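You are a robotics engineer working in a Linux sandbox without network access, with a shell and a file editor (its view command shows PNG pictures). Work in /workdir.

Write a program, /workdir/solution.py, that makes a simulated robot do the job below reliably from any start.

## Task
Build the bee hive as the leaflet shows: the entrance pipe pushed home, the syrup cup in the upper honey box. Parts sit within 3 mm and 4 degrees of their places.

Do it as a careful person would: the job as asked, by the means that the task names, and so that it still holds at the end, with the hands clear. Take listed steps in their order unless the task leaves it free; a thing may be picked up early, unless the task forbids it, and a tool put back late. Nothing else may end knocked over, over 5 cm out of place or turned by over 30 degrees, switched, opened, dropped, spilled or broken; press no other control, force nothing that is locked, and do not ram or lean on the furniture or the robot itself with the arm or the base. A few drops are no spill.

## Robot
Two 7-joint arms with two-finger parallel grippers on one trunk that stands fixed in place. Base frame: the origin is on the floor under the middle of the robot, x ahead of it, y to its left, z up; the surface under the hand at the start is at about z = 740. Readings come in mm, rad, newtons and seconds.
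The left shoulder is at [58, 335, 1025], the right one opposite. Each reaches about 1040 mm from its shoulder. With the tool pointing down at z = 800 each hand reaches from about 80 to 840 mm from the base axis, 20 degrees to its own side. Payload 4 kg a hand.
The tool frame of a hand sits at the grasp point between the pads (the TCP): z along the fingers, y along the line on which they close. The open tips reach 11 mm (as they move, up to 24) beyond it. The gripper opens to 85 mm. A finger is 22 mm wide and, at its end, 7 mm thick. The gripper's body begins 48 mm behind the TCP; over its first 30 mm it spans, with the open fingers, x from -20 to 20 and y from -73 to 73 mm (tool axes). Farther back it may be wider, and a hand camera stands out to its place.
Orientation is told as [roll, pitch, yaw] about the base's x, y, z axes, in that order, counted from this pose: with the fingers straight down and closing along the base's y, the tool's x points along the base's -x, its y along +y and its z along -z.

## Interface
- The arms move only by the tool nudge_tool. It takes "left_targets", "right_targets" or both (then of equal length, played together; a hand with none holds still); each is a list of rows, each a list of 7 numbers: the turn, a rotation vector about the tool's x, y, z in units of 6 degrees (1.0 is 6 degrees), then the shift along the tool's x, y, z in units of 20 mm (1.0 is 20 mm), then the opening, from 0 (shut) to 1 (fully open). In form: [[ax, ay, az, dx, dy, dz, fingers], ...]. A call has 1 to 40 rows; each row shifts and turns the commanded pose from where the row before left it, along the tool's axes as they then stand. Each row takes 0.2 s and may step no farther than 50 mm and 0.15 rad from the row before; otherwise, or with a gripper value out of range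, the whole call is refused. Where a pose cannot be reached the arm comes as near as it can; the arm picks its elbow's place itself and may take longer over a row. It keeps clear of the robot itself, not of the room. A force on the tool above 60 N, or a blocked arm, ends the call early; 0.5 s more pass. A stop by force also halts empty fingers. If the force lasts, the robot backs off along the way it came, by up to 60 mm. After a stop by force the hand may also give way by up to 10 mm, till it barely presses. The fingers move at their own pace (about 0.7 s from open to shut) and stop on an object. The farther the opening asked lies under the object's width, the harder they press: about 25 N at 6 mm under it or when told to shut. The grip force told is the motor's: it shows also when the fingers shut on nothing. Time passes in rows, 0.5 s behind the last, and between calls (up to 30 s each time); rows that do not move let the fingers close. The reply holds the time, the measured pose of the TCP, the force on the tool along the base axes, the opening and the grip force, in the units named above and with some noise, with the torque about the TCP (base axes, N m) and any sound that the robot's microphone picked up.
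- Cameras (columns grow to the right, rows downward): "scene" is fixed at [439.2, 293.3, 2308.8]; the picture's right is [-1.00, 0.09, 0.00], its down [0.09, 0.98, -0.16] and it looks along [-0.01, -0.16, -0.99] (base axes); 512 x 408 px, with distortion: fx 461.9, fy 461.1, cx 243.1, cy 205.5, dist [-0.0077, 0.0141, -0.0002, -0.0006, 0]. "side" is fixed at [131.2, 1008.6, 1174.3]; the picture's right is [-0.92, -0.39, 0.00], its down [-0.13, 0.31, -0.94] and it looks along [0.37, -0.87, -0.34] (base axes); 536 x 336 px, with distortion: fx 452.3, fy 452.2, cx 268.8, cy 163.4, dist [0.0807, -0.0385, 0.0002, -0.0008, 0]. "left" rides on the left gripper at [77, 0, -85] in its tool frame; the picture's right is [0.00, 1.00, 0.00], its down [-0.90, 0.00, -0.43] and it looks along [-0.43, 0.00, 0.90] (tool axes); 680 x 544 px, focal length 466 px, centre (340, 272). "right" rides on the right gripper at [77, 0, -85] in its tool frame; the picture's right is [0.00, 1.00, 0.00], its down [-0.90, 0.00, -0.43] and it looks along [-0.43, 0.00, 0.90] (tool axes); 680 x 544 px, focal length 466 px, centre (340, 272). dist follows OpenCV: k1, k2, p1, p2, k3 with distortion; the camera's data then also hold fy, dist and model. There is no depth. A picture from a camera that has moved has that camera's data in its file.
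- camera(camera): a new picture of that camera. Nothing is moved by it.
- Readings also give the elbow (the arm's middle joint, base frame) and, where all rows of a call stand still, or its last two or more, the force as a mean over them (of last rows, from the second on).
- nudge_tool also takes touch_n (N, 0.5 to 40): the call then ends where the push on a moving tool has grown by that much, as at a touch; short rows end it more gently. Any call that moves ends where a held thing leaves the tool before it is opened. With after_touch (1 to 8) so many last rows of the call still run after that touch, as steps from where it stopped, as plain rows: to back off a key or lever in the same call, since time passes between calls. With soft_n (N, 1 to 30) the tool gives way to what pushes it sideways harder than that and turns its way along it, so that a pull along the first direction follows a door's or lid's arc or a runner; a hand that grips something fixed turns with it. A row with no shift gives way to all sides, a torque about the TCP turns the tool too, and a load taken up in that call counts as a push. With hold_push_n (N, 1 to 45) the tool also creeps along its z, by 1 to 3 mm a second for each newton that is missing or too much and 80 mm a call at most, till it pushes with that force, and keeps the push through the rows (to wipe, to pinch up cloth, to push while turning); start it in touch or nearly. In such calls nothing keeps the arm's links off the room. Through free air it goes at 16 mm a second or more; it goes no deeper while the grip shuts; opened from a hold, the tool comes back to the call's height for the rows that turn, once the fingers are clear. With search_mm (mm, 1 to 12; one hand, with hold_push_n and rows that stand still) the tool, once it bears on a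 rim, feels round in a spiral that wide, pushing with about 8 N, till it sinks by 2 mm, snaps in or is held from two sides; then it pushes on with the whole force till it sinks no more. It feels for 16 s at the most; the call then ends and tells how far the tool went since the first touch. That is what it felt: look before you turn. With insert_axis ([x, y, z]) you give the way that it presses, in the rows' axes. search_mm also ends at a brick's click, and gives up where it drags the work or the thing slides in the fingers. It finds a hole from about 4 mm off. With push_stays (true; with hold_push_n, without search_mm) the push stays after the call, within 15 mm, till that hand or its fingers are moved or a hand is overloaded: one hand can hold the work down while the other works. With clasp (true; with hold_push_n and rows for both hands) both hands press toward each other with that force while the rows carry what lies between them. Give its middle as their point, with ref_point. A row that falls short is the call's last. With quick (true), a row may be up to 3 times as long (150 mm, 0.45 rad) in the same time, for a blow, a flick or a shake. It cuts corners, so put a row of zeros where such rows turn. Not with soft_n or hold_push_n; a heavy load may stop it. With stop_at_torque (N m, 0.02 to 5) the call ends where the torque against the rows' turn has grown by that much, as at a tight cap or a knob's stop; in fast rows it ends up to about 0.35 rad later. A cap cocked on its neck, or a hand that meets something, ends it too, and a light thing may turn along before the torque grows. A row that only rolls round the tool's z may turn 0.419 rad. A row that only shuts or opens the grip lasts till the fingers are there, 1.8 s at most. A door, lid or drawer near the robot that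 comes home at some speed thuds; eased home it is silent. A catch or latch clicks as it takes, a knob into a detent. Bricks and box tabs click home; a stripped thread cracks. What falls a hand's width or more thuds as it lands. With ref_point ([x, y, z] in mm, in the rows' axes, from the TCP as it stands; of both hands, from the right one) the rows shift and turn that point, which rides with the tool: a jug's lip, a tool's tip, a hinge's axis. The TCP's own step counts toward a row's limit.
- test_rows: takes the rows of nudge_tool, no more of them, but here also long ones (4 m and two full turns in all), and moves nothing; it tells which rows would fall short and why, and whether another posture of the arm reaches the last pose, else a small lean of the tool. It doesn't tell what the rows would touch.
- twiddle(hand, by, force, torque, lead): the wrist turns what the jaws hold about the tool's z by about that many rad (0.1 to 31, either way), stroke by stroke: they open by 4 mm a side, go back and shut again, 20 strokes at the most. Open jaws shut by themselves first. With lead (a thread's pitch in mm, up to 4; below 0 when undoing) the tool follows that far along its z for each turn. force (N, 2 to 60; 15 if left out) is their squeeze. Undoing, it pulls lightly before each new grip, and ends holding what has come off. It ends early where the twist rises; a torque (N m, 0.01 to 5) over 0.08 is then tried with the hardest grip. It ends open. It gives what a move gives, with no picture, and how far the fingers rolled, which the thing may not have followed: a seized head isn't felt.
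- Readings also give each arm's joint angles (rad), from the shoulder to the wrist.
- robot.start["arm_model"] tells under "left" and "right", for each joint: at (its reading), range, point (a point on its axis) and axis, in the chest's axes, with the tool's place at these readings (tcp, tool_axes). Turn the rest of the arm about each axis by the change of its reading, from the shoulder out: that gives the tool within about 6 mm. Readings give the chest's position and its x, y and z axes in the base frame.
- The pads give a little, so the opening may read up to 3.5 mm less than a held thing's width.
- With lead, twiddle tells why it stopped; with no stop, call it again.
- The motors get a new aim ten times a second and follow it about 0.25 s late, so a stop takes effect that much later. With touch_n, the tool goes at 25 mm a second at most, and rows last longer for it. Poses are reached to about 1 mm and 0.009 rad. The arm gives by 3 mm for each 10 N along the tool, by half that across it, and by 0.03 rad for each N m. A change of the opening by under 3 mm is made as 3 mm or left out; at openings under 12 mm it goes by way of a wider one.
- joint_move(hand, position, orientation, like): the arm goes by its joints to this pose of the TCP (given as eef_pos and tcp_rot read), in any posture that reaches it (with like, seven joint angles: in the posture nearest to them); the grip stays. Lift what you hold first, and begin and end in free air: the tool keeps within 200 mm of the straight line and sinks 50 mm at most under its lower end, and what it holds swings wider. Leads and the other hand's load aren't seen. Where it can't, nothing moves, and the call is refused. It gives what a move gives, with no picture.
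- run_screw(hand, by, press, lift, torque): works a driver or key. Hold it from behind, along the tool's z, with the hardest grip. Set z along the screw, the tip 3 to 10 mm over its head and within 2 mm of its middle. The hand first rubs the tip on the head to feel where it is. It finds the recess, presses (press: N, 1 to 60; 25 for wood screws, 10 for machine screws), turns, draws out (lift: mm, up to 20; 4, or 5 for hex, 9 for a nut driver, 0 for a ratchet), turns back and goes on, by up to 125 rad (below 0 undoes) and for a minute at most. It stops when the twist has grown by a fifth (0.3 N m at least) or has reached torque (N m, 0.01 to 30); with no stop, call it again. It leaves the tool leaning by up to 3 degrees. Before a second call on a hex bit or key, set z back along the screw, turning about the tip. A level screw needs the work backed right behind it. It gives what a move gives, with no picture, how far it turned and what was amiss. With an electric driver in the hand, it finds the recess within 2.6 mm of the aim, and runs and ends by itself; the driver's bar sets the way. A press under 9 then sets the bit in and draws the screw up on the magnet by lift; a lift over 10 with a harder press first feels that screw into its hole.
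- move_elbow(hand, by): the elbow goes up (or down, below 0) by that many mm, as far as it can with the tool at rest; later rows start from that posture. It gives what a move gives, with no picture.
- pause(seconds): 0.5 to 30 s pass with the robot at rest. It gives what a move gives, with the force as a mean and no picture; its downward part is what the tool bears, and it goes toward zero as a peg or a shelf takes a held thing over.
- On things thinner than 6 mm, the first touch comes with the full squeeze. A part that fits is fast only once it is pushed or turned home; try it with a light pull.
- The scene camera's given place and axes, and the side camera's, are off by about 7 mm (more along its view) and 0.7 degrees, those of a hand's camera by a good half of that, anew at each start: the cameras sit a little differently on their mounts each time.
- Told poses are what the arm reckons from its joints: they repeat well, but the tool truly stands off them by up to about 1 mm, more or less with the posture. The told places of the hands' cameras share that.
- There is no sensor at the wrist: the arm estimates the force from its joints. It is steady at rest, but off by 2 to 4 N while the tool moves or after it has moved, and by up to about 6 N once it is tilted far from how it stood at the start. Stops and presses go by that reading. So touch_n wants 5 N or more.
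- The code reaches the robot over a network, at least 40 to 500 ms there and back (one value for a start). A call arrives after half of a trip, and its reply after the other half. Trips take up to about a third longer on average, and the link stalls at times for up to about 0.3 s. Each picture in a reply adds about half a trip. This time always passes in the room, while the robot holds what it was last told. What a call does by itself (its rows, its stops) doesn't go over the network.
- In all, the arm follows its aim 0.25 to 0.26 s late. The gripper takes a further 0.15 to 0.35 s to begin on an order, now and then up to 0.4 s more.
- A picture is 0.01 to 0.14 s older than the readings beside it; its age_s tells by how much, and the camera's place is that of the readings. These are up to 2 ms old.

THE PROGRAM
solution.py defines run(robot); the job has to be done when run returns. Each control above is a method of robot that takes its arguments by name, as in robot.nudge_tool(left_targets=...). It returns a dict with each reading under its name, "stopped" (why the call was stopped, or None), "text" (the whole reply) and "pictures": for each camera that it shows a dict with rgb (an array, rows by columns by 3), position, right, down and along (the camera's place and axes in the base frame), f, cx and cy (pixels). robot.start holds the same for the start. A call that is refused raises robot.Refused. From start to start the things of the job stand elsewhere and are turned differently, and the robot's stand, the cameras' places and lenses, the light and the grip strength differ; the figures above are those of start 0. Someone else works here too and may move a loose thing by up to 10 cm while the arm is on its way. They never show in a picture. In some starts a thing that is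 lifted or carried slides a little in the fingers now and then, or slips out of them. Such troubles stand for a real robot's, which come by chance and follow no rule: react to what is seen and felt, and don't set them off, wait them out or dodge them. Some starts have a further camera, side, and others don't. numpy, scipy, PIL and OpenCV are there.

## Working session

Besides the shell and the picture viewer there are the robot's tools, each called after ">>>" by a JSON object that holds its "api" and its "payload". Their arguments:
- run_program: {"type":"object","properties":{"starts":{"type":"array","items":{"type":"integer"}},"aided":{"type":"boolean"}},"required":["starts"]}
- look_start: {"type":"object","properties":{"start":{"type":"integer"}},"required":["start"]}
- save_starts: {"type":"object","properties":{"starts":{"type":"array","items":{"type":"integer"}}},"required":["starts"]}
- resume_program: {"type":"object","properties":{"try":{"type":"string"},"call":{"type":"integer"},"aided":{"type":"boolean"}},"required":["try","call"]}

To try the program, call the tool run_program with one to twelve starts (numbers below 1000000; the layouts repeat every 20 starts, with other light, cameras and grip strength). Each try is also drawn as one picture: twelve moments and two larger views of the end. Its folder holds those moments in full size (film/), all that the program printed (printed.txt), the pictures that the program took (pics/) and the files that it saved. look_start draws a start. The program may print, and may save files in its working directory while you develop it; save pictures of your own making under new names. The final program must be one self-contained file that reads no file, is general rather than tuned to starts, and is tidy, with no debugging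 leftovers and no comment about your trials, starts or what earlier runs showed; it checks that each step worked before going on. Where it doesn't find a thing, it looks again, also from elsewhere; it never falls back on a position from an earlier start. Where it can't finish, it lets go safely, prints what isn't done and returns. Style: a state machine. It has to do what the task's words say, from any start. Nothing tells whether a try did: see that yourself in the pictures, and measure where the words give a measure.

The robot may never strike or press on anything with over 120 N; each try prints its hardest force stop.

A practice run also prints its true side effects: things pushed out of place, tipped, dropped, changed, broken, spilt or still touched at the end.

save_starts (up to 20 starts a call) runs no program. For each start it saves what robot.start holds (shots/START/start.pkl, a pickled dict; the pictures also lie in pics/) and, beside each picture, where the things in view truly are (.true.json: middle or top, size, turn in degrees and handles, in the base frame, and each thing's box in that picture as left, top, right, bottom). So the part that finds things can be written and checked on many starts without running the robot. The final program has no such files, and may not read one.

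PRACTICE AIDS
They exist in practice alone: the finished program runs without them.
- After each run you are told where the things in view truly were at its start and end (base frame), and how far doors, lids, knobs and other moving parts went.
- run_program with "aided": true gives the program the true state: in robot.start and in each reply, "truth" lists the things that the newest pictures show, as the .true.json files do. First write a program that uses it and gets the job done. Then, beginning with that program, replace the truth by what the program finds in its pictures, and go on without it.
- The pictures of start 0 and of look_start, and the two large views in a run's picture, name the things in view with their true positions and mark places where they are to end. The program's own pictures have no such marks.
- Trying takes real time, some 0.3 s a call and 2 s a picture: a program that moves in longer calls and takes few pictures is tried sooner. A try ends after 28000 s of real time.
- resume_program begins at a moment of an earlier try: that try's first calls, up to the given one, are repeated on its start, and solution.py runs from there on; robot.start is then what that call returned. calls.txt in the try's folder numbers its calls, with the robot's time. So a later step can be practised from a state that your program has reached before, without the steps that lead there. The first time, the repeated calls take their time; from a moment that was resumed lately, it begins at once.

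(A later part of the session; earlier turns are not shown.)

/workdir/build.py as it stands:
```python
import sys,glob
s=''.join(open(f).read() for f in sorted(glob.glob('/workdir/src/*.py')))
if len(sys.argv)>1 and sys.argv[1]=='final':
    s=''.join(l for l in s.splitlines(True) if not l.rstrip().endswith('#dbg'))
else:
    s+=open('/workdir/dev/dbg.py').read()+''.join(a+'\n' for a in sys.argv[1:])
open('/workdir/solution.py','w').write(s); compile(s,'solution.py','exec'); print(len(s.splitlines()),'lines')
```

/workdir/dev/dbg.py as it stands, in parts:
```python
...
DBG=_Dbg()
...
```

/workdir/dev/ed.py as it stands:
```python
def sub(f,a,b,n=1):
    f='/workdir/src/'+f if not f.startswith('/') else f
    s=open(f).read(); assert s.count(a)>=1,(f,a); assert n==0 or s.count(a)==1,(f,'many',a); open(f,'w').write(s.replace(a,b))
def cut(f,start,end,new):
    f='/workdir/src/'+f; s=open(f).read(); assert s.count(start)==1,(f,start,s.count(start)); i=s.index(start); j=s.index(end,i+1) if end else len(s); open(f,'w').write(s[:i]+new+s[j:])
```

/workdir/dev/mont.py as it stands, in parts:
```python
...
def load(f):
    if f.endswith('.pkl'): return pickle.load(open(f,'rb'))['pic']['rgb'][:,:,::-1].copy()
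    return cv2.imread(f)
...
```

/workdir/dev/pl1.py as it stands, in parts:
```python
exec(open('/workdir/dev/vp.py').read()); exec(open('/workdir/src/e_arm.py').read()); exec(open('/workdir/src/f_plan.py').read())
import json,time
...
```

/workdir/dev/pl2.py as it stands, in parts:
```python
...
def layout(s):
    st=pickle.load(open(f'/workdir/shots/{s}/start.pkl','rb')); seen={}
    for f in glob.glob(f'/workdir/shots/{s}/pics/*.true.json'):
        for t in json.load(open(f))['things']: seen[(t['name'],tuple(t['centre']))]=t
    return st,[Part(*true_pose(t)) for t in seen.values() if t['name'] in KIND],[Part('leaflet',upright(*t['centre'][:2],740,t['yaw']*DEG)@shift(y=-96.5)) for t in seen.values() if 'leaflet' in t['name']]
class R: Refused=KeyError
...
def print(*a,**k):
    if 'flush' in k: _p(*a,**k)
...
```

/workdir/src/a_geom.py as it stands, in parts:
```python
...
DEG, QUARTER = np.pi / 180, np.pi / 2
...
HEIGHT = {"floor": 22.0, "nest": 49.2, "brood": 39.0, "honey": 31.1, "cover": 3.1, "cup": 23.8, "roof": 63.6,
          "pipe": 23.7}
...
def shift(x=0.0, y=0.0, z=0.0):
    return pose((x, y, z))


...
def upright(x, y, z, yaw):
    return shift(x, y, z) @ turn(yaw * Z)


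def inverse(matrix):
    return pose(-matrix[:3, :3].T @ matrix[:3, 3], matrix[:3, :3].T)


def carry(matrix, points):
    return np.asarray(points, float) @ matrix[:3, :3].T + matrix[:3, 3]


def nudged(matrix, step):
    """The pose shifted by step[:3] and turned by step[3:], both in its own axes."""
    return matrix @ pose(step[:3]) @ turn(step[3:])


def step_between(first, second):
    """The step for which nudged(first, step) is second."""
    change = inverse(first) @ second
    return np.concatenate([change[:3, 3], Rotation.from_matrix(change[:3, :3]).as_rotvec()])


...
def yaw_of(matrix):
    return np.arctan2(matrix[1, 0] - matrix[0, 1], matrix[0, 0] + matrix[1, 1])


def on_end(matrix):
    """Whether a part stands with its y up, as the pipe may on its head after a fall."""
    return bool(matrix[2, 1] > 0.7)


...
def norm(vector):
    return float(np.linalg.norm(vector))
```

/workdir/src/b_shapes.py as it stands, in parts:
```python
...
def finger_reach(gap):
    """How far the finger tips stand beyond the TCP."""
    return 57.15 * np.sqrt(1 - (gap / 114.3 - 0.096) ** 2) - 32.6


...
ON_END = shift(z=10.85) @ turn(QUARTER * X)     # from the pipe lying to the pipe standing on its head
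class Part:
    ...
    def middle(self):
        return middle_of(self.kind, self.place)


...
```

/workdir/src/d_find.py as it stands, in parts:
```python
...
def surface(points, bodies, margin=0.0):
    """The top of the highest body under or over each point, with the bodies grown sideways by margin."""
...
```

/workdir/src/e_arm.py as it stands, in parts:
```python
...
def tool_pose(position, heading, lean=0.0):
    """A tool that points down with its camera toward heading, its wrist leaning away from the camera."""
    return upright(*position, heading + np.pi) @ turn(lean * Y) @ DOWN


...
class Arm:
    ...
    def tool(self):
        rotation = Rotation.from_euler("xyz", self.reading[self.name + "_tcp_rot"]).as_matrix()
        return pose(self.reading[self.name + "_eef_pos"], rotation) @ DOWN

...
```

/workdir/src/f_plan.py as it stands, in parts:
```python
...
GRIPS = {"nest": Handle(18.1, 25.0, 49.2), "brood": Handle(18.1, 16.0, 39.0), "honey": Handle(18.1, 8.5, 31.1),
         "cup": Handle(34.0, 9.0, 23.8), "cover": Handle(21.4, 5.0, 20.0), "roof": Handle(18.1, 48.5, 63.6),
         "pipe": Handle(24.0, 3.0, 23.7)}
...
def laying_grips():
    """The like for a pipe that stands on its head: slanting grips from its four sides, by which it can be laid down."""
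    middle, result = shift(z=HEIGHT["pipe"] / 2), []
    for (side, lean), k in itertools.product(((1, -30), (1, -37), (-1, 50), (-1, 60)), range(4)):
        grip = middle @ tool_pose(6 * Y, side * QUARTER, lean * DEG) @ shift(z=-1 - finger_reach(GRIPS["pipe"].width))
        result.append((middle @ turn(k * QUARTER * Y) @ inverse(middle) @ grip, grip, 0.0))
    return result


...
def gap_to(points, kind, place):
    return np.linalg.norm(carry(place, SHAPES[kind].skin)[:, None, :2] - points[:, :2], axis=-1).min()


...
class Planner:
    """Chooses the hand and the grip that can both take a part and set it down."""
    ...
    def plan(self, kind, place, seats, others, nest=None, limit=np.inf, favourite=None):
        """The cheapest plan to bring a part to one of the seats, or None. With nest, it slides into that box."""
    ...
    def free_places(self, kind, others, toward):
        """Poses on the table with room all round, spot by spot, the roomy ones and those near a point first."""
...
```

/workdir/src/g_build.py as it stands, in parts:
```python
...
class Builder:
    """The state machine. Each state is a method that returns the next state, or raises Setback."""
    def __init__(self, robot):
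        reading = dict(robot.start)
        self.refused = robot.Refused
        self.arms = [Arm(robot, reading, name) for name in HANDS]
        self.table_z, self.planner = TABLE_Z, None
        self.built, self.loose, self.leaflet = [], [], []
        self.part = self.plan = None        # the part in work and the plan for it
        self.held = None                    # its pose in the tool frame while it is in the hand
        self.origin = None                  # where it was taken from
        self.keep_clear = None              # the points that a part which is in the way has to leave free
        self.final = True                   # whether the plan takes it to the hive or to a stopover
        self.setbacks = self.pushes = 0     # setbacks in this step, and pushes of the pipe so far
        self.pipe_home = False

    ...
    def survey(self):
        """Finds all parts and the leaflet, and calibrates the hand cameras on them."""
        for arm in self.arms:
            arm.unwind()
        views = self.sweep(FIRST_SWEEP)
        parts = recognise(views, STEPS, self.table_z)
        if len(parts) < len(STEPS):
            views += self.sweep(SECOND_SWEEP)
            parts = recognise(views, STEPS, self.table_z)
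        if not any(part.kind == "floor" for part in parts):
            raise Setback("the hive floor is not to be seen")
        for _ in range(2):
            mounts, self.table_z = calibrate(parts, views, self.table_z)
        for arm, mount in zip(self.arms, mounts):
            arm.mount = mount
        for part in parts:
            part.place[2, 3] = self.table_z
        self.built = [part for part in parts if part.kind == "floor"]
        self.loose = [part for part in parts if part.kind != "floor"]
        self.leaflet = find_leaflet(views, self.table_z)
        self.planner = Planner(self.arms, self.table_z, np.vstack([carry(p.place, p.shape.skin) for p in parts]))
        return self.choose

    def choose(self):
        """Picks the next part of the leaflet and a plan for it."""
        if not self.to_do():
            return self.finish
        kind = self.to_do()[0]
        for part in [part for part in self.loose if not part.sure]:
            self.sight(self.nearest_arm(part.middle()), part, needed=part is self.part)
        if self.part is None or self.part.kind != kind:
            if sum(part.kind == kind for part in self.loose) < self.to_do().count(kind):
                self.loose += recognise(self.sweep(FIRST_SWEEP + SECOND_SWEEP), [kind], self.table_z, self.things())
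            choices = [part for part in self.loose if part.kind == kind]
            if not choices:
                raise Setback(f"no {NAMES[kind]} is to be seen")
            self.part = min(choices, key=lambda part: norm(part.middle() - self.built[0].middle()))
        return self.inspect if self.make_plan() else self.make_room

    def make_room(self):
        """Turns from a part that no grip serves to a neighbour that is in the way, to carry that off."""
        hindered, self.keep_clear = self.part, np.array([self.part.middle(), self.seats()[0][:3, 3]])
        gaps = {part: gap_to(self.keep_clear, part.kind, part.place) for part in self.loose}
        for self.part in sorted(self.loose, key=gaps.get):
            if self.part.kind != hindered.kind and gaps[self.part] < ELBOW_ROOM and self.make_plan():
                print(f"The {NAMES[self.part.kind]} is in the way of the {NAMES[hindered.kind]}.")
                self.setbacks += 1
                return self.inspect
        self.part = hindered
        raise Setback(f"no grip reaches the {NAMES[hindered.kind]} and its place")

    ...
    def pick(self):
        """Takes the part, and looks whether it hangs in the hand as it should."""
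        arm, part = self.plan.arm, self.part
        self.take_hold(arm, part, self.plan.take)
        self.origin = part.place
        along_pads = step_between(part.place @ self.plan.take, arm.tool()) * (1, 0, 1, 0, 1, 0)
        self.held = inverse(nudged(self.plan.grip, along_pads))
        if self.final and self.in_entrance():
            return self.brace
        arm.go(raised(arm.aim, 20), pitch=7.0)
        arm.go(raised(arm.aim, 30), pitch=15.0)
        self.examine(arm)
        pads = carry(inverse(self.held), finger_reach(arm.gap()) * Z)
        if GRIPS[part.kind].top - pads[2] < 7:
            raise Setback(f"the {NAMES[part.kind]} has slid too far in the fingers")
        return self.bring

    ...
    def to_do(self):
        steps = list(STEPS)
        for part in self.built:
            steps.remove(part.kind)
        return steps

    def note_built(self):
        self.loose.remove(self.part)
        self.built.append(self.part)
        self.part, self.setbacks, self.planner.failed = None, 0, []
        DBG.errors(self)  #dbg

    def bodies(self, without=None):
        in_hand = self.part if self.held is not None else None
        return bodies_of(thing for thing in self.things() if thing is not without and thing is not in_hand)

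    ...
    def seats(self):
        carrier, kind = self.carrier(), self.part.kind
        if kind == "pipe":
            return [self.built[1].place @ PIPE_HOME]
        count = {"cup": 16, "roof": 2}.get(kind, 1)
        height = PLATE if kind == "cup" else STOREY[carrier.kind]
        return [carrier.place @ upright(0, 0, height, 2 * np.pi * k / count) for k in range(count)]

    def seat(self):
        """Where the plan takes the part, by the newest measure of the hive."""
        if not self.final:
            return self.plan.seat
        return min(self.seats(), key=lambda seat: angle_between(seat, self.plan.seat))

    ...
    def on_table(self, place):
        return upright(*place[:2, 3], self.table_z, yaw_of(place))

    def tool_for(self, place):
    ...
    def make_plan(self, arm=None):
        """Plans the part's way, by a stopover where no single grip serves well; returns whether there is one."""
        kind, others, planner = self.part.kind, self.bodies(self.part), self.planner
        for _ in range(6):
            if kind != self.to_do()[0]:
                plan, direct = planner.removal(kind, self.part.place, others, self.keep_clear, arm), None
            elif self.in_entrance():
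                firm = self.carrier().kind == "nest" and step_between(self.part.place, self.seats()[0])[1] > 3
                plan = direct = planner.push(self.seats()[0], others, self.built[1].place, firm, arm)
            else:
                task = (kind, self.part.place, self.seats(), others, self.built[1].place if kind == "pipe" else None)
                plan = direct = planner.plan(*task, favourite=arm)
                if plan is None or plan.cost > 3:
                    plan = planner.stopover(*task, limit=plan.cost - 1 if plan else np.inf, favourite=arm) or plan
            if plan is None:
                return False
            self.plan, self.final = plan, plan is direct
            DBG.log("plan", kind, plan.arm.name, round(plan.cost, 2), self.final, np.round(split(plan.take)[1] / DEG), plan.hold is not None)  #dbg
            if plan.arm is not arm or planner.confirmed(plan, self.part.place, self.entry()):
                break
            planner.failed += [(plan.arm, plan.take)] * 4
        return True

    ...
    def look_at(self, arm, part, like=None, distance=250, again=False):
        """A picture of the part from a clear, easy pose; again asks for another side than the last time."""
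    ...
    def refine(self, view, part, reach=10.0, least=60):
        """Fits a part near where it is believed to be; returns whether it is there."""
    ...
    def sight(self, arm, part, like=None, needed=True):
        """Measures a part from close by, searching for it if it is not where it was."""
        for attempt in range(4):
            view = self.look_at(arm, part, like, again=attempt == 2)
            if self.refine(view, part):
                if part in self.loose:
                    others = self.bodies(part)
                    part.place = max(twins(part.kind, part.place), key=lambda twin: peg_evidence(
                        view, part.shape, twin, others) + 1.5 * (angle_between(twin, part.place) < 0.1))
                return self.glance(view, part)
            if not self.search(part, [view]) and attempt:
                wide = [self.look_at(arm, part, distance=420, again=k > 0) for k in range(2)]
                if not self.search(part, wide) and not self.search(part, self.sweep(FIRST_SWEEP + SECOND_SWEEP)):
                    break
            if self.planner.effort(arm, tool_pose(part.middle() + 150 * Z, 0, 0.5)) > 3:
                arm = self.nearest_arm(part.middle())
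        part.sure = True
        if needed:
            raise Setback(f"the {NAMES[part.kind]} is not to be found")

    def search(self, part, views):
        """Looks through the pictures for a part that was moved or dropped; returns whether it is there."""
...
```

```bash
cd /workdir && export OMP_NUM_THREADS=1 && python3 - <<'E'
exec(open('dev/ed.py').read())
sub('f_plan.py','''middle @ tool_pose(6 * Y, side * QUARTER, lean * DEG) @ shift(z=-1 - finger_reach(GRIPS["pipe"].width))''','''middle @ tool_pose((0, 1.5, 0.5), side * QUARTER, lean * DEG) @ shift(z=1 - reach)''')
sub('f_plan.py','''    middle, result = shift(z=HEIGHT["pipe"] / 2), []''','''    middle, reach, result = shift(z=HEIGHT["pipe"] / 2), finger_reach(GRIPS["pipe"].width), []''')
sub('g_build.py','''            part.place[2, 3] = self.table_z
''','''            part.place = self.on_table(part.place)
''')
sub('g_build.py','''        return upright(*place[:2, 3], self.table_z, yaw_of(place))
''','''        level = upright(*place[:2, 3], self.table_z, yaw_of(place))
        return level @ ON_END if on_end(place) else level
''')
sub('g_build.py','''        self.origin = part.place
        along_pads = step_between(part.place @ self.plan.take, arm.tool()) * (1, 0, 1, 0, 1, 0)
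        self.held = inverse(nudged(self.plan.grip, along_pads))
''','''        along_pads = step_between(part.place @ self.plan.take, arm.tool()) * (1, 0, 1, 0, 1, 0)
        self.held = inverse(nudged(self.plan.grip, along_pads))
        self.origin = self.on_table(arm.tool() @ self.held) if on_end(part.place) else part.place
''')
sub('g_build.py','''        return self.inspect if self.make_plan() else self.make_room
''','''        self.keep_clear = self.seats()[0][None, :3, 3]
        return self.inspect if self.make_plan() else self.make_room
''')
sub('g_build.py','''np.array([self.part.middle(), self.seats()[0][:3, 3]])''','''np.vstack([self.keep_clear, self.part.middle()])''')
sub('g_build.py','''            if kind != self.to_do()[0]:
''','''            if kind != self.to_do()[0] or on_end(self.part.place):
''')
sub('g_build.py','''# the points that a part which is in the way has to leave free''','''# the points that a part which is carried aside has to leave free''')
sub('g_build.py','''            view = self.look_at(arm, part, like, again=attempt == 2)
            if self.refine(view, part):''','''            view = self.look_at(arm, part, like, again=attempt == 2)
            if part.kind == "pipe":
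                self.search(part, [view])
            if self.refine(view, part):''')
E
grep -n "self.sight(" src/g_build.py
cat > dev/pl3.py <<'E'
import sys; A=sys.argv[1:]; sys.argv=['x']
exec(open('/workdir/dev/pl2.py').read())
for s in range(20):
  for seed in map(int,A):
    rng=np.random.default_rng(seed*100+s); st,parts,leaf=layout(s); r=R(); r.start=st
    if len(parts)<9: continue
    b=Builder(r); b.built=[p for p in parts if p.kind=='floor']; b.loose=[p for p in parts if p.kind!='floor']; b.leaflet=leaf
    b.planner=Planner(b.arms,740,np.vstack([carry(p.place,p.shape.skin) for p in parts])); b.sight=lambda *a,**k:None
    b.part=[p for p in parts if p.kind=='nest'][0]; b.part.place=b.seats()[0]; b.note_built()
    p=[p for p in parts if p.kind=='pipe'][0]; b.part=p; a=p.place[:2,3]; e=b.seats()[0][:2,3]
    while True:
        T=upright(*(a+rng.uniform(0.1,0.8)*(e-a)+rng.normal(0,25,2)),740,rng.uniform(0,6.3))@ON_END
        if np.isinf(surface(carry(T,p.shape.skin),b.bodies(p),4.0)).all() and min(norm(q.middle()[:2]-T[:2,3]) for q in parts if q is not p)>70: break
    p.place=T; msg=f'{s}/{seed} {T[:2,3].round()} gap {min(gap_to(p.middle()[None],q.kind,q.place) for q in parts if q is not p):.0f}: '; t0=time.process_time(); n=0
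    while 'pipe' in b.to_do() and n<6:
        n+=1
        try:
            nx=b.choose()
            if nx==b.make_room: msg+='ROOM:'; nx()
        except Setback as ex: msg+='FAIL'; break
        msg+=f'{b.part.kind[:2]}{b.plan.cost:.1f}'+('' if b.final else '>')+' '
        b.part.place=b.seat()
        if b.final: b.note_built()
    print(msg,f'[{time.process_time()-t0:.0f}s]',flush=True)
E
timeout 560 python3 dev/pl3.py 1 > /tmp/a.txt & timeout 560 python3 dev/pl3.py 2 > /tmp/b.txt; wait; cat /tmp/a.txt /tmp/b.txt
```

```text
79:            self.sight(self.nearest_arm(part.middle()), part, needed=part is self.part)
108:                self.sight(plan.arm, self.carrier(), plan.seat @ plan.grip)
109:            self.sight(plan.arm, self.part, self.part.place @ plan.take)
0/1 [ 368. -113.] gap 21: ROOM:ho0.1> ROOM:FAIL [7s]
1/1 [ 512. -243.] gap 42: pi1.2> pi1.7> pi1.7  [14s]
2/1 [354. -92.] gap 19: pi2.3> pi0.7  [0s]
3/1 [489. -96.] gap 24: ROOM:ho0.1> pi1.2> pi0.7  [4s]
4/1 [514. 156.] gap 38: pi1.7> pi2.3> pi0.8  [20s]
5/1 [ 499. -302.] gap 94: pi0.7> pi0.6  [1s]
6/1 [548. -97.] gap 31: ROOM:ho0.0> pi1.5> pi1.2  [4s]
7/1 [ 401. -133.] gap 18: pi3.9> pi0.5  [1s]
8/1 [ 492. -361.] gap 32: pi0.8> pi2.1  [2s]
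9/1 [ 401. -302.] gap 34: ROOM:ho0.3> pi2.0> pi0.7  [4s]
10/1 [ 489. -333.] gap 41: pi0.3> pi2.8  [0s]
11/1 [ 329. -345.] gap 65: pi0.9> pi3.1  [15s]
12/1 [ 361. -236.] gap 31: pi0.9> pi0.5  [1s]
13/1 [ 505. -153.] gap 30: ROOM:ho0.3> pi1.6> pi2.5  [7s]
14/1 [519. -43.] gap 39: pi1.8> pi2.1> pi0.7  [11s]
15/1 [352. -89.] gap 78: pi0.4> pi0.4  [0s]
16/1 [ 614. -155.] gap 38: pi1.0> pi2.4> pi1.4  [24s]
17/1 [ 388. -105.] gap 34: pi1.7> pi0.8  [1s]
18/1 [ 626. -186.] gap 46: ROOM:ho0.1> ROOM:br0.1> pi0.6> pi2.8  [6s]
19/1 [ 430. -271.] gap 44: pi0.8> pi0.5  [0s]
0/2 [ 304. -327.] gap 78: pi0.9> pi1.2  [0s]
1/2 [ 630. -116.] gap 44: ROOM:br0.2> pi0.4> pi1.7> pi1.7  [17s]
2/2 [ 367. -320.] gap 26: pi1.8> pi2.0> pi0.4  [15s]
3/2 [ 493. -140.] gap 22: ROOM:ho0.1> pi0.8> pi0.8  [5s]
4/2 [527. 158.] gap 18: pi1.7> pi2.3> pi0.8  [20s]
5/2 [ 566. -212.] gap 24: ROOM:ho0.2> pi0.9> pi0.6  [4s]
6/2 [ 460. -292.] gap 56: pi0.4> pi0.6  [0s]
7/2 [ 358. -203.] gap 72: pi0.8> pi1.0  [0s]
8/2 [ 496. -367.] gap 39: pi0.7> pi2.1  [2s]
9/2 [ 305. -357.] gap 58: pi0.9> pi0.8  [1s]
10/2 [ 465. -186.] gap 57: pi0.0> pi2.1  [1s]
11/2 [ 345. -304.] gap 23: ROOM:ho0.3> pi0.8> pi3.1  [25s]
12/2 [ 379. -213.] gap 21: ROOM:ho0.2> pi0.8> pi0.7  [3s]
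13/2 [ 504. -349.] gap 31: pi0.8> pi2.5  [1s]
14/2 [ 486. -241.] gap 46: pi1.7> pi2.6  [1s]
15/2 [335. -80.] gap 74: pi0.7> pi0.5  [0s]
16/2 [ 573. -363.] gap 29: pi1.6> pi1.4> pi1.4  [14s]
17/2 [362. -87.] gap 59: pi1.8> pi0.6  [1s]
18/2 [ 531. -319.] gap 22: pi3.4> pi1.4> pi1.0  [7s]
19/2 [ 430. -248.] gap 35: pi0.9> pi0.5  [0s]
```

```bash
cd /workdir && cat >> dev/dbg.py <<'E'
def end_first():
    _mp=Builder.make_plan; DBG.stood=False
    def mp(self,arm=None):
        global grips
        if self.part.kind=='pipe' and on_end(self.part.place): DBG.stood=True
        if self.part.kind!='pipe' or DBG.stood: return _mp(self,arm)
        g=grips; grips=lambda k:[(gr,gr,0) for _,gr,_ in laying_grips()[::4]]; others=self.bodies(self.part); plan=None
        for places in itertools.islice(self.planner.free_places('pipe',others,(self.part.place[:2,3]+self.built[0].place[:2,3])/2),12):
            plan=self.planner.plan('pipe',self.part.place,[p@ON_END for p in places],others,favourite=arm)
            if plan: break
        grips=g
        if not plan: DBG.stood=True; print('Setback (dbg): cannot stand'); return _mp(self,arm)
        self.plan,self.final=plan,False; return True
    Builder.make_plan=mp
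E
python3 build.py "STOP_AT='pipe'" "end_first()"
```

```text
1907 lines
```

>>> {"api": "run_program", "payload": {"starts": [0,5,8,10,13,16], "aided": true}}

```text
start 0: the program ran to its end; ended at 260 s after 121 calls; force stops 0; side effects: none; picture: runs/028_start0/film.png
truly, at the start (base frame, mm): hive floor middle [374.0, -8.0, 757.0], turned 67.0 degrees; nest box middle [380.0, 243.0, 771.0], turned 92.0 degrees; brood box middle [573.0, -87.0, 766.0], turned -125.0 degrees; honey box middle [371.0, -195.0, 762.0], turned 74.0 degrees; honey box middle [601.0, 212.0, 762.0], turned 114.0 degrees; syrup cup middle [418.0, 402.0, 752.0], turned -5.0 degrees; inner cover middle [559.0, 482.0, 750.0], turned -139.0 degrees; hive roof middle [522.0, -441.0, 772.0], turned 139.0 degrees; entrance pipe middle [301.0, -398.0, 752.0], turned 7.0 degrees
truly, at the end (base frame, mm): hive floor middle [372.0, -8.0, 757.0], turned 66.0 degrees; nest box middle [356.0, -2.0, 793.0], turned 66.0 degrees; brood box middle [573.0, -87.0, 766.0], turned -125.0 degrees; honey box middle [371.0, -195.0, 762.0], turned 74.0 degrees; honey box middle [601.0, 212.0, 762.0], turned 114.0 degrees; syrup cup middle [418.0, 402.0, 752.0], turned -5.0 degrees; inner cover middle [559.0, 482.0, 750.0], turned -139.0 degrees; hive roof middle [522.0, -441.0, 772.0], turned 139.0 degrees; entrance pipe middle [415.0, -28.0, 785.0], turned 66.0 degrees
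Setback (dbg): cannot stand
The hive is built.

start 5: the program ran to its end; ended at 333 s after 171 calls; force stops 0; side effects: none; picture: runs/028_start5/film.png
truly, at the start (base frame, mm): hive floor middle [611.0, 47.0, 757.0], turned -88.0 degrees; nest box middle [500.0, 260.0, 771.0], turned 148.0 degrees; brood box middle [704.0, -149.0, 766.0], turned 24.0 degrees; honey box middle [510.0, -121.0, 762.0], turned -112.0 degrees; honey box middle [717.0, 206.0, 762.0], turned 96.0 degrees; syrup cup middle [542.0, 469.0, 752.0], turned -154.0 degrees; inner cover middle [800.0, 388.0, 750.0], turned 126.0 degrees; hive roof middle [653.0, -385.0, 772.0], turned 40.0 degrees; entrance pipe middle [493.0, -392.0, 752.0], turned -154.0 degrees
truly, at the end (base frame, mm): hive floor middle [618.0, 48.0, 757.0], turned -88.0 degrees; nest box middle [636.0, 50.0, 793.0], turned -88.0 degrees; brood box middle [704.0, -149.0, 766.0], turned 24.0 degrees; honey box middle [510.0, -121.0, 762.0], turned -112.0 degrees; honey box middle [717.0, 206.0, 762.0], turned 96.0 degrees; syrup cup middle [542.0, 469.0, 752.0], turned -154.0 degrees; inner cover middle [800.0, 388.0, 750.0], turned 126.0 degrees; hive roof middle [653.0, -385.0, 772.0], turned 40.0 degrees; entrance pipe middle [572.0, 47.0, 785.0], turned -171.0 degrees
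The hive is built.

start 8: the program ran to its end; ended at 336 s after 171 calls; force stops 0; side effects: none; picture: runs/028_start8/film.png
truly, at the start (base frame, mm): hive floor middle [484.0, -64.0, 757.0], turned -178.0 degrees; nest box middle [588.0, 109.0, 771.0], turned -104.0 degrees; brood box middle [650.0, -327.0, 766.0], turned -117.0 degrees; honey box middle [482.0, -273.0, 762.0], turned -94.0 degrees; honey box middle [673.0, -102.0, 762.0], turned 108.0 degrees; syrup cup middle [436.0, 261.0, 752.0], turned 140.0 degrees; inner cover middle [709.0, 329.0, 750.0], turned 6.0 degrees; hive roof middle [598.0, -514.0, 772.0], turned 175.0 degrees; entrance pipe middle [468.0, -435.0, 752.0], turned -133.0 degrees
truly, at the end (base frame, mm): hive floor middle [483.0, -65.0, 757.0], turned -178.0 degrees; nest box middle [483.0, -83.0, 793.0], turned -178.0 degrees; brood box middle [650.0, -327.0, 766.0], turned -117.0 degrees; honey box middle [482.0, -273.0, 762.0], turned -94.0 degrees; honey box middle [673.0, -102.0, 762.0], turned 108.0 degrees; syrup cup middle [436.0, 261.0, 752.0], turned 140.0 degrees; inner cover middle [709.0, 329.0, 750.0], turned 6.0 degrees; hive roof middle [598.0, -514.0, 772.0], turned 175.0 degrees; entrance pipe middle [480.0, -19.0, 785.0], turned -85.0 degrees
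The hive is built.

start 10: the program ran to its end; ended at 374 s after 168 calls; force stops 0; side effects: none; picture: runs/028_start10/film.png
truly, at the start (base frame, mm): hive floor middle [525.0, -37.0, 757.0], turned -97.0 degrees; nest box middle [509.0, 197.0, 771.0], turned -177.0 degrees; brood box middle [734.0, -81.0, 766.0], turned -92.0 degrees; honey box middle [553.0, -254.0, 762.0], turned -136.0 degrees; honey box middle [711.0, 185.0, 762.0], turned -52.0 degrees; syrup cup middle [444.0, 356.0, 752.0], turned -111.0 degrees; inner cover middle [693.0, 396.0, 750.0], turned -55.0 degrees; hive roof middle [775.0, -459.0, 772.0], turned 161.0 degrees; entrance pipe middle [488.0, -453.0, 752.0], turned 49.0 degrees
truly, at the end (base frame, mm): hive floor middle [528.0, -39.0, 757.0], turned -98.0 degrees; nest box middle [546.0, -41.0, 793.0], turned -98.0 degrees; brood box middle [734.0, -81.0, 766.0], turned -92.0 degrees; honey box middle [553.0, -254.0, 762.0], turned -136.0 degrees; honey box middle [711.0, 185.0, 762.0], turned -52.0 degrees; syrup cup middle [444.0, 356.0, 752.0], turned -111.0 degrees; inner cover middle [693.0, 396.0, 750.0], turned -55.0 degrees; hive roof middle [775.0, -459.0, 772.0], turned 161.0 degrees; entrance pipe middle [483.0, -32.0, 785.0], turned -97.0 degrees
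The hive is built.

start 13: the program ran to its end; ended at 320 s after 171 calls; force stops 0; side effects: none; picture: runs/028_start13/film.png
truly, at the start (base frame, mm): hive floor middle [433.0, -52.0, 757.0], turned -179.0 degrees; nest box middle [431.0, 129.0, 771.0], turned 91.0 degrees; brood box middle [626.0, -124.0, 766.0], turned -72.0 degrees; honey box middle [442.0, -238.0, 762.0], turned -107.0 degrees; honey box middle [627.0, 63.0, 762.0], turned -99.0 degrees; syrup cup middle [711.0, 255.0, 752.0], turned 105.0 degrees; inner cover middle [603.0, 409.0, 750.0], turned 81.0 degrees; hive roof middle [646.0, -461.0, 772.0], turned 173.0 degrees; entrance pipe middle [457.0, -366.0, 752.0], turned -25.0 degrees
truly, at the end (base frame, mm): hive floor middle [433.0, -54.0, 757.0], turned -179.0 degrees; nest box middle [434.0, -72.0, 793.0], turned -179.0 degrees; brood box middle [626.0, -124.0, 766.0], turned -72.0 degrees; honey box middle [442.0, -238.0, 762.0], turned -107.0 degrees; honey box middle [627.0, 63.0, 762.0], turned -99.0 degrees; syrup cup middle [711.0, 255.0, 752.0], turned 105.0 degrees; inner cover middle [603.0, 409.0, 750.0], turned 81.0 degrees; hive roof middle [646.0, -461.0, 772.0], turned 173.0 degrees; entrance pipe middle [434.0, -8.0, 785.0], turned -90.0 degrees
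The hive is built.

start 16: the program ran to its end; ended at 368 s after 167 calls; force stops 0; side effects: none; picture: runs/028_start16/film.png
truly, at the start (base frame, mm): hive floor middle [726.0, -53.0, 757.0], turned -85.0 degrees; nest box middle [500.0, 145.0, 771.0], turned 11.0 degrees; brood box middle [782.0, -228.0, 766.0], turned 141.0 degrees; honey box middle [563.0, -254.0, 762.0], turned -40.0 degrees; honey box middle [724.0, 204.0, 762.0], turned 67.0 degrees; syrup cup middle [434.0, 289.0, 752.0], turned -24.0 degrees; inner cover middle [658.0, 427.0, 750.0], turned -123.0 degrees; hive roof middle [671.0, -510.0, 772.0], turned -168.0 degrees; entrance pipe middle [532.0, -428.0, 752.0], turned 70.0 degrees
truly, at the end (base frame, mm): hive floor middle [731.0, -53.0, 757.0], turned -85.0 degrees; nest box middle [749.0, -51.0, 793.0], turned -85.0 degrees; brood box middle [782.0, -228.0, 766.0], turned 141.0 degrees; honey box middle [563.0, -254.0, 762.0], turned -40.0 degrees; honey box middle [724.0, 204.0, 762.0], turned 67.0 degrees; syrup cup middle [434.0, 289.0, 752.0], turned -24.0 degrees; inner cover middle [658.0, 427.0, 750.0], turned -123.0 degrees; hive roof middle [671.0, -510.0, 772.0], turned -168.0 degrees; entrance pipe middle [685.0, -56.0, 785.0], turned -85.0 degrees
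The hive is built.
```

```bash
cd /workdir && for s in 10 16; do sed -n '/nest box is in place/,$p' runs/028_start$s/log.txt | grep -E "^==|plan|inhand|fit pipe|verify|built|search" | grep -v "^== \(choose\|release\|inspect\)" | cut -c1-150; echo; done; grep -h "built \[" runs/028_*/log.txt | grep entra | sed 's/.*entra/entra/'
```

```text
    built [('hive ', [525, -37, 757], -97, 0), ('nest ', [543, -40, 793], -97, 0)]
    search pipe [(array([ 498., -461.,  741.]), np.float64(0.98))]
    fit pipe [0.0 -0.0 0.0 -0.0 -0.0 0.2] sup 0.80 p 0.80 n 110 true-est [-0.2 0.0 -0.8] yaw 0.4 tilt 0
== pick pipe t=172.9 call=66 cpu=27
    fit pipe [0.1 1.3 -0.1 0.0 -0.0 0.3] sup 0.82 p 0.82 n 101 true-est [0.7 -0.9 -0.7] yaw 0.0 tilt 0
    inhand pipe [0.2 -0.0 0.1 0.0 -0.6 -0.0] sup 0.63 n 98 true-est [0.9 -0.9 -0.4] yaw 0.1 tilt 0
== bring pipe t=190.5 call=76 cpu=27
    inhand pipe [-0.6 0.2 0.3 0.1 1.1 0.1] sup 0.63 n 98 true-est [-0.6 0.2 -12.2] yaw -0.0 tilt 91
== put_down pipe t=197.1 call=78 cpu=27
    search pipe [(array([ 511., -420.,  753.]), np.float64(1.03))]
    fit pipe [0.0 0.0 0.0 0.0 -0.0 -0.0] sup 0.81 p 0.81 n 96 true-est [-1.2 0.5 -12.5] yaw -0.3 tilt 90
    plan pipe right 0.16 False [-0. 50.  0.] False
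    search pipe [(array([ 511., -421.,  752.]), np.float64(1.11))]
    fit pipe [0.0 0.0 0.0 -0.0 -0.0 0.0] sup 0.83 p 0.83 n 103 true-est [-0.6 1.5 -11.7] yaw -0.5 tilt 90
    plan pipe right 0.16 False [-0. 50.  0.] False
== pick pipe t=220.4 call=89 cpu=29
    fit pipe [-0.2 -0.7 1.0 0.0 0.2 -0.0] sup 0.76 p 0.76 n 102 true-est [-0.4 2.5 -11.0] yaw -0.6 tilt 90
    inhand pipe [0.2 0.3 0.6 0.0 -0.5 -0.1] sup 0.76 n 96 true-est [0.2 1.7 -10.9] yaw 0.1 tilt 90
== bring pipe t=237.8 call=99 cpu=29
    inhand pipe [-0.6 0.1 0.3 0.0 -0.2 -0.1] sup 0.70 n 88 true-est [-0.4 0.6 -1.5] yaw 0.0 tilt 1
== put_down pipe t=248.8 call=102 cpu=29
    search pipe [(array([ 511., -420.,  740.]), np.float64(1.15))]
    fit pipe [-0.0 0.0 -0.0 0.0 0.0 -0.0] sup 0.85 p 0.85 n 102 true-est [-0.8 0.2 0.4] yaw -0.0 tilt 0
    plan pipe right 0.47 True [ -0. -20.   0.] True
    search pipe [(array([ 511., -419.,  740.]), np.float64(1.04))]
    fit pipe [-0.0 0.0 -0.0 0.0 0.0 0.0] sup 0.83 p 0.83 n 108 true-est [-0.7 -0.0 -0.3] yaw -0.4 tilt 0
    plan pipe right 0.46 True [ -0. -20.   0.] True
== pick pipe t=275.4 call=115 cpu=30
    fit pipe [-0.0 -0.3 -0.1 -0.0 0.0 -0.3] sup 0.87 p 0.87 n 92 true-est [-0.7 -0.3 -0.2] yaw -0.1 tilt 0
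    inhand pipe [0.7 0.6 1.2 -0.0 -1.1 0.0] sup 0.77 n 68 true-est [-0.5 -0.1 0.4] yaw -0.1 tilt 0
== bring pipe t=292.2 call=125 cpu=30
== brace pipe t=298.0 call=126 cpu=30
== push_home pipe t=315.1 call=134 cpu=31
    inhand pipe [-0.4 -0.3 -1.0 0.0 0.0 0.0] sup 0.68 n 84 true-est [0.1 -0.1 -0.6] yaw 0.2 tilt 1
    inhand pipe [-0.2 0.3 -0.3 -0.0 -0.2 0.1] sup 0.79 n 68 true-est [-0.1 -0.5 -1.5] yaw 0.3 tilt 1
== verify_pipe pipe t=356.1 call=160 cpu=31
    verify [-0.3 -1.8 0.6 4.1 -0.4 0.3] 0.93 84 true-est [0.8 -0.0 -2.1] yaw 0.5 tilt 4
    built [('hive ', [528, -39, 757], -98, 0), ('nest ', [546, -41, 793], -98, 0), ('entra', [483, -32, 785], -97, 4)]
== finish  t=366.0 call=164 cpu=31
    PRINT The hive is built.

    built [('hive ', [726, -53, 757], -86, 0), ('nest ', [744, -52, 793], -85, 0)]
    search pipe [(array([ 543., -433.,  739.]), np.float64(0.96))]
    fit pipe [0.0 -0.0 -0.0 -0.0 -0.0 0.1] sup 0.80 p 0.80 n 120 true-est [0.8 0.9 1.0] yaw 0.4 tilt 0
== pick pipe t=167.2 call=65 cpu=26
    fit pipe [0.6 0.3 0.4 0.0 0.0 -0.2] sup 0.78 p 0.78 n 100 true-est [0.8 0.2 0.6] yaw 0.6 tilt 0
    inhand pipe [0.6 0.4 0.2 0.1 -1.2 0.1] sup 0.68 n 83 true-est [0.1 -0.2 0.8] yaw 0.7 tilt 0
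== bring pipe t=185.2 call=75 cpu=26
    inhand pipe [-0.4 -0.2 0.3 0.0 -1.2 0.0] sup 0.54 n 98 true-est [-0.1 2.2 -10.6] yaw 0.2 tilt 91
== put_down pipe t=197.2 call=78 cpu=26
    search pipe [(array([523., -43., 750.]), np.float64(0.67))]
    fit pipe [-0.1 -0.0 0.0 0.0 0.6 0.0] sup 0.77 p 0.77 n 106 true-est [0.4 2.0 -9.7] yaw 179.3 tilt 90
    plan pipe right 0.03 False [   0. -130.   -0.] False
    search pipe [(array([523., -42., 752.]), np.float64(0.82))]
    fit pipe [-0.2 0.0 0.0 0.0 0.8 -0.0] sup 0.76 p 0.76 n 111 true-est [0.4 1.3 -12.4] yaw -179.7 tilt 90
    plan pipe right 0.03 False [   0. -130.   -0.] False
== pick pipe t=220.8 call=89 cpu=27
    fit pipe [0.4 -0.6 -0.3 0.0 0.4 0.0] sup 0.84 p 0.84 n 101 true-est [0.2 0.7 -11.9] yaw 180.0 tilt 90
    inhand pipe [0.3 0.0 0.4 -0.1 -0.7 -0.0] sup 0.81 n 102 true-est [0.6 1.3 -11.0] yaw -0.5 tilt 90
== bring pipe t=237.9 call=99 cpu=27
    inhand pipe [-0.6 -0.4 0.1 -0.1 0.1 0.1] sup 0.69 n 96 true-est [1.0 0.7 -0.6] yaw 0.5 tilt 1
== put_down pipe t=243.1 call=101 cpu=28
    search pipe [(array([511., -30., 739.]), np.float64(1.31))]
    fit pipe [-0.0 -0.0 -0.0 0.0 0.0 -0.1] sup 0.88 p 0.88 n 113 true-est [0.1 1.1 0.9] yaw -0.7 tilt 0
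    plan pipe right 1.95 True [ -0. -40.   0.] True
    search pipe [(array([511., -30., 741.]), np.float64(1.31))]
    fit pipe [0.0 0.0 0.0 0.0 0.0 0.1] sup 0.88 p 0.88 n 115 true-est [0.4 0.7 -1.3] yaw -0.3 tilt 0
    plan pipe right 1.95 True [ -0. -40.   0.] True
== pick pipe t=269.2 call=114 cpu=30
    fit pipe [-0.3 -0.3 -0.5 0.0 0.0 0.1] sup 0.86 p 0.86 n 84 true-est [0.4 0.2 -0.8] yaw -0.4 tilt 0
    inhand pipe [0.1 -0.0 0.2 -0.0 -0.4 -0.0] sup 0.70 n 84 true-est [0.8 0.3 -0.3] yaw -0.4 tilt 0
== bring pipe t=286.6 call=124 cpu=30
== brace pipe t=290.4 call=125 cpu=30
== push_home pipe t=307.8 call=133 cpu=30
    inhand pipe [0.0 0.3 0.2 -0.1 0.2 0.0] sup 0.69 n 70 true-est [1.3 1.3 -0.3] yaw -0.6 tilt 0
    inhand pipe [0.1 0.2 -0.0 0.1 -1.0 -0.0] sup 0.79 n 70 true-est [1.0 0.6 -0.6] yaw -0.1 tilt 0
== verify_pipe pipe t=348.4 call=159 cpu=30
    verify [-0.4 -1.2 0.6 3.7 0.1 0.2] 0.83 103 true-est [0.8 1.2 -1.6] yaw -0.2 tilt 4
    built [('hive ', [731, -53, 757], -85, 0), ('nest ', [749, -51, 793], -85, 0), ('entra', [685, -56, 785], -85, 4)]
== finish  t=360.0 call=163 cpu=31
    PRINT The hive is built.

entra', [415, -28, 785], 66, 4)]
entra', [483, -32, 785], -97, 4)]
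entra', [434, -8, 785], -90, 90)]
entra', [685, -56, 785], -85, 4)]
entra', [572, 47, 785], -171, 90)]
entra', [480, -19, 785], -85, 90)]
```

```bash
cd /workdir && ls runs | tr '\n' ' '; echo; grep -l -i "click" runs/*/log.txt runs/*/printed.txt runs/*/calls.txt 2>/dev/null | head; grep -h "hold_push_n" runs/00*/calls.txt | cut -c1-200 | head; for f in runs/0*/log.txt; do grep -oh "<-\?[0-9.]* [0-9]*N" $f | awk -v f=$f '{n=$2+0; if(n>m){m=n;o=$1}} END{if(m>=20)print f,m,o}'; done; cat dev/rollst.py
```

```text
002_start4 003_start2 004_start2 005_start2 006_start2 007_start2 008_start2 009_start3 010_start0 010_start1 010_start10 010_start11 010_start12 010_start13 010_start4 010_start5 010_start6 010_start7 010_start8 010_start9 011_start0 012_start0 012_start2 012_start3 012_start4 013_start2 014_start2 015_start2 016_start2 017_start2 018_start3 019_start1 019_start10 019_start11 019_start12 019_start13 019_start3 019_start4 019_start5 019_start6 019_start7 019_start8 019_start9 020_start7 021_start7 022_start7 023_start7 024_start1 024_start14 024_start15 024_start7 025_start20 025_start21 025_start22 025_start23 025_start24 025_start27 025_start34 025_start35 025_start36 025_start37 025_start38 025_start39 026_start23 026_start45 026_start46 026_start48 026_start49 026_start50 026_start51 026_start52 026_start53 026_start54 026_start56 026_start58 027_start60 027_start61 027_start63 027_start65 027_start67 027_start68 027_start69 027_start71 027_start73 027_start74 027_start76 027_start78 028_start0 028_start10 028_start13 028_start16 028_start5 028_start8 
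runs/012_start3/log.txt 23 <1.2
runs/019_start1/log.txt 40 <13.0
runs/019_start11/log.txt 22 <0.2
runs/019_start7/log.txt 30 <0.3
runs/024_start1/log.txt 29 <-1.6
import sys,re,glob
sys.argv=[sys.argv[0]]+sys.argv[1:]
exec(open('/workdir/dev/vv.py').read().split("if __name__")[0])
rows=[]
for d in sorted(sum([glob.glob('/workdir/runs/'+g) for g in sys.argv[1:]],[])):
    try: L=open(d+'/log.txt').read().split('\n')
    except: continue
    last=None
    for l in L:
        m=re.search(r'pic (\d+) (\w+)',l)
        if m: last=(int(m.group(1)),m.group(2))
        m=re.search(r'verify \[(.*?)\] ([\d.]+) (\d+) true-est.*tilt (\d+)',l)
        if m and last and last[1]=='at_pipe':
            try: p=pickle.load(open(vfile(d.split('/')[-1],last[0]),'rb'))
            except Exception as e: continue
            nest=[T for k,T,c,b in p['things'] if k=='nest'][0]
            cam=np.array(p['pic']['position']); tgt=carry(nest,(0,-76,23))
            fr=unit(tgt-cam)@nest[:3,1]; sd=unit(tgt-cam)@nest[:3,0]
            v=[float(x) for x in m.group(1).split()]
            rows.append((fr,sd,d.split('/')[-1],last[0],v,m.group(2),m.group(3),m.group(4)))
for r in sorted(rows): print('%.2f %5.2f'%r[:2],r[2],r[3],'out',-r[4][1],'droop',r[4][3],'roll',r[4][4],'yaw',r[4][5],'p',r[5],'n',r[6],'truth',r[7])
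```

```bash
cd /workdir && for r in 012_start3 019_start11 019_start7 024_start1; do echo $r; grep -E "^ *<|verify \[" runs/$r/log.txt | grep -A1 "<" | sed 's/\[[-0-9. ]*\]>/>/g; s/  */ /g' | rev | cut -c1-170 | rev; done; for r in 002_start4 003_start2 004_start2 005_start2 006_start2 007_start2 008_start2 009_start3 011_start0; do echo $r $(wc -l < runs/$r/calls.txt) $(head -c 200 runs/$r/printed.txt | tr '\n' ' '); done; python3 - <<'E'
import pickle,glob
f=sorted(glob.glob('/workdir/runs/028_start10/v*_at_pipe.pkl'))[-1]
p=pickle.load(open(f,'rb'))
for t in p['truth']:
    if t['name'] in('entrance pipe','nest box'): print(t)
E
```

```text
012_start3
019_start11
019_start7
024_start1
002_start4
003_start2 16 dict_keys(['stopped', 'text', 't', 'left_eef_pos', 'left_tcp_rot', 'left_force', 'left_moment', 'left_finger_gap', 'left_grasp_force', 'left_joint angles', 'left_elbow', 'right_eef_pos', 'right_tcp_ro
004_start2 71 go right [ 350 -450 1080] err [ 0.4 -0.3 -0.1] [ 0.29 -0.23 0. ] stop None t 2.1 pics [] q [-1.635, 0.391, -1.67, 1.712, 0.386, 1.475, 3.061] go left [ 494.7 224.8 1000. ] err [ 0. -0.3 0.7] [ 0.
005_start2 52 go left [ 400 300 1050] err [-0.1 0. 0.1] [-0.11 -0.17 -0. ] stop None t 1.4 pics [] q [-0.581, 0.143, -0.757, 1.735, 0.101, 1.3, 2.943] go right [ 547 -446 950] err [ 0.6 -0.4 0.7] [ 0.11 -0.1
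006_start2 53 jm err [-0.1 0. 0.1 -0.17 -0.11 -0.09] F [ 1. -0.6 0.7] gap 85.1 t 7.9 [-0.278 0.103 -0.14 1.74 0.012 1.302 0.133] jm err [ 0.7 -0.1 -0.2 0. 0. 0.02] F [0.1 0.8 1.3] gap 85.1
007_start2 56 jm err [-0.5 -0.5 0.3 -0.11 -0.11 -0.09] F [ 0.6 -0.5 0.5] gap 85.1 t 7.9 [-0.271 0.101 -0.133 1.742 0.012 1.3 0.134] jm err [ 0.2 0. -0.3 -0.11 -0.11 -0.09] F [-0.4 0. 1.5] gap 85
008_start2 66 jm err [-0.5 -0.5 0.3 -0.11 -0.11 -0.09] F [ 0.6 -0.5 0.5] gap 85.1 t 7.9 [-0.271 0.101 -0.133 1.742 0.012 1.3 0.134] jm err [ 0.3 0.2 0. 0.17 0.11 -0.09] F [0.1 0.6 1.5] gap 85.1
009_start3 45 park err [-0.16 0.15 -0.4 0. 0.17 -0.09] F [-0.1 0.6 0.1] gap 85.2 t 9.8 [-0.658 -0.052 -0.278 1.765 -0.016 1.422 0.031] (np.float64(1.4465720574083871), np.float64(0.2508118482248776)) par
011_start0 253 Setback: the nest box is not to be found Setback: the nest box is not to be found Setback: the nest box is not to be found Setback: the nest box is not to be found Setback: the nest box is not to be f
{'name': 'nest box', 'centre': [546.0, -41.0, 793.0], 'size': [130.0, 130.0, 63.0], 'yaw': -98.0, 'tilt': 0, 'foot_top_z': [762.0, 825.0]}
{'name': 'entrance pipe', 'centre': [483.0, -32.0, 785.0], 'size': [24.0, 47.0, 24.0], 'yaw': -97.0, 'tilt': 4, 'foot_top_z': [772.0, 799.0]}bash: rev: command not found
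bash: rev: command not found
bash: rev: command not found
bash: rev: command not found
bash: rev: command not found
bash: rev: command not found
bash: rev: command not found
bash: rev: command not found
bash: runs/002_start4/calls.txt: No such file or directory
head: cannot open 'runs/002_start4/printed.txt' for reading: No such file or directory
```

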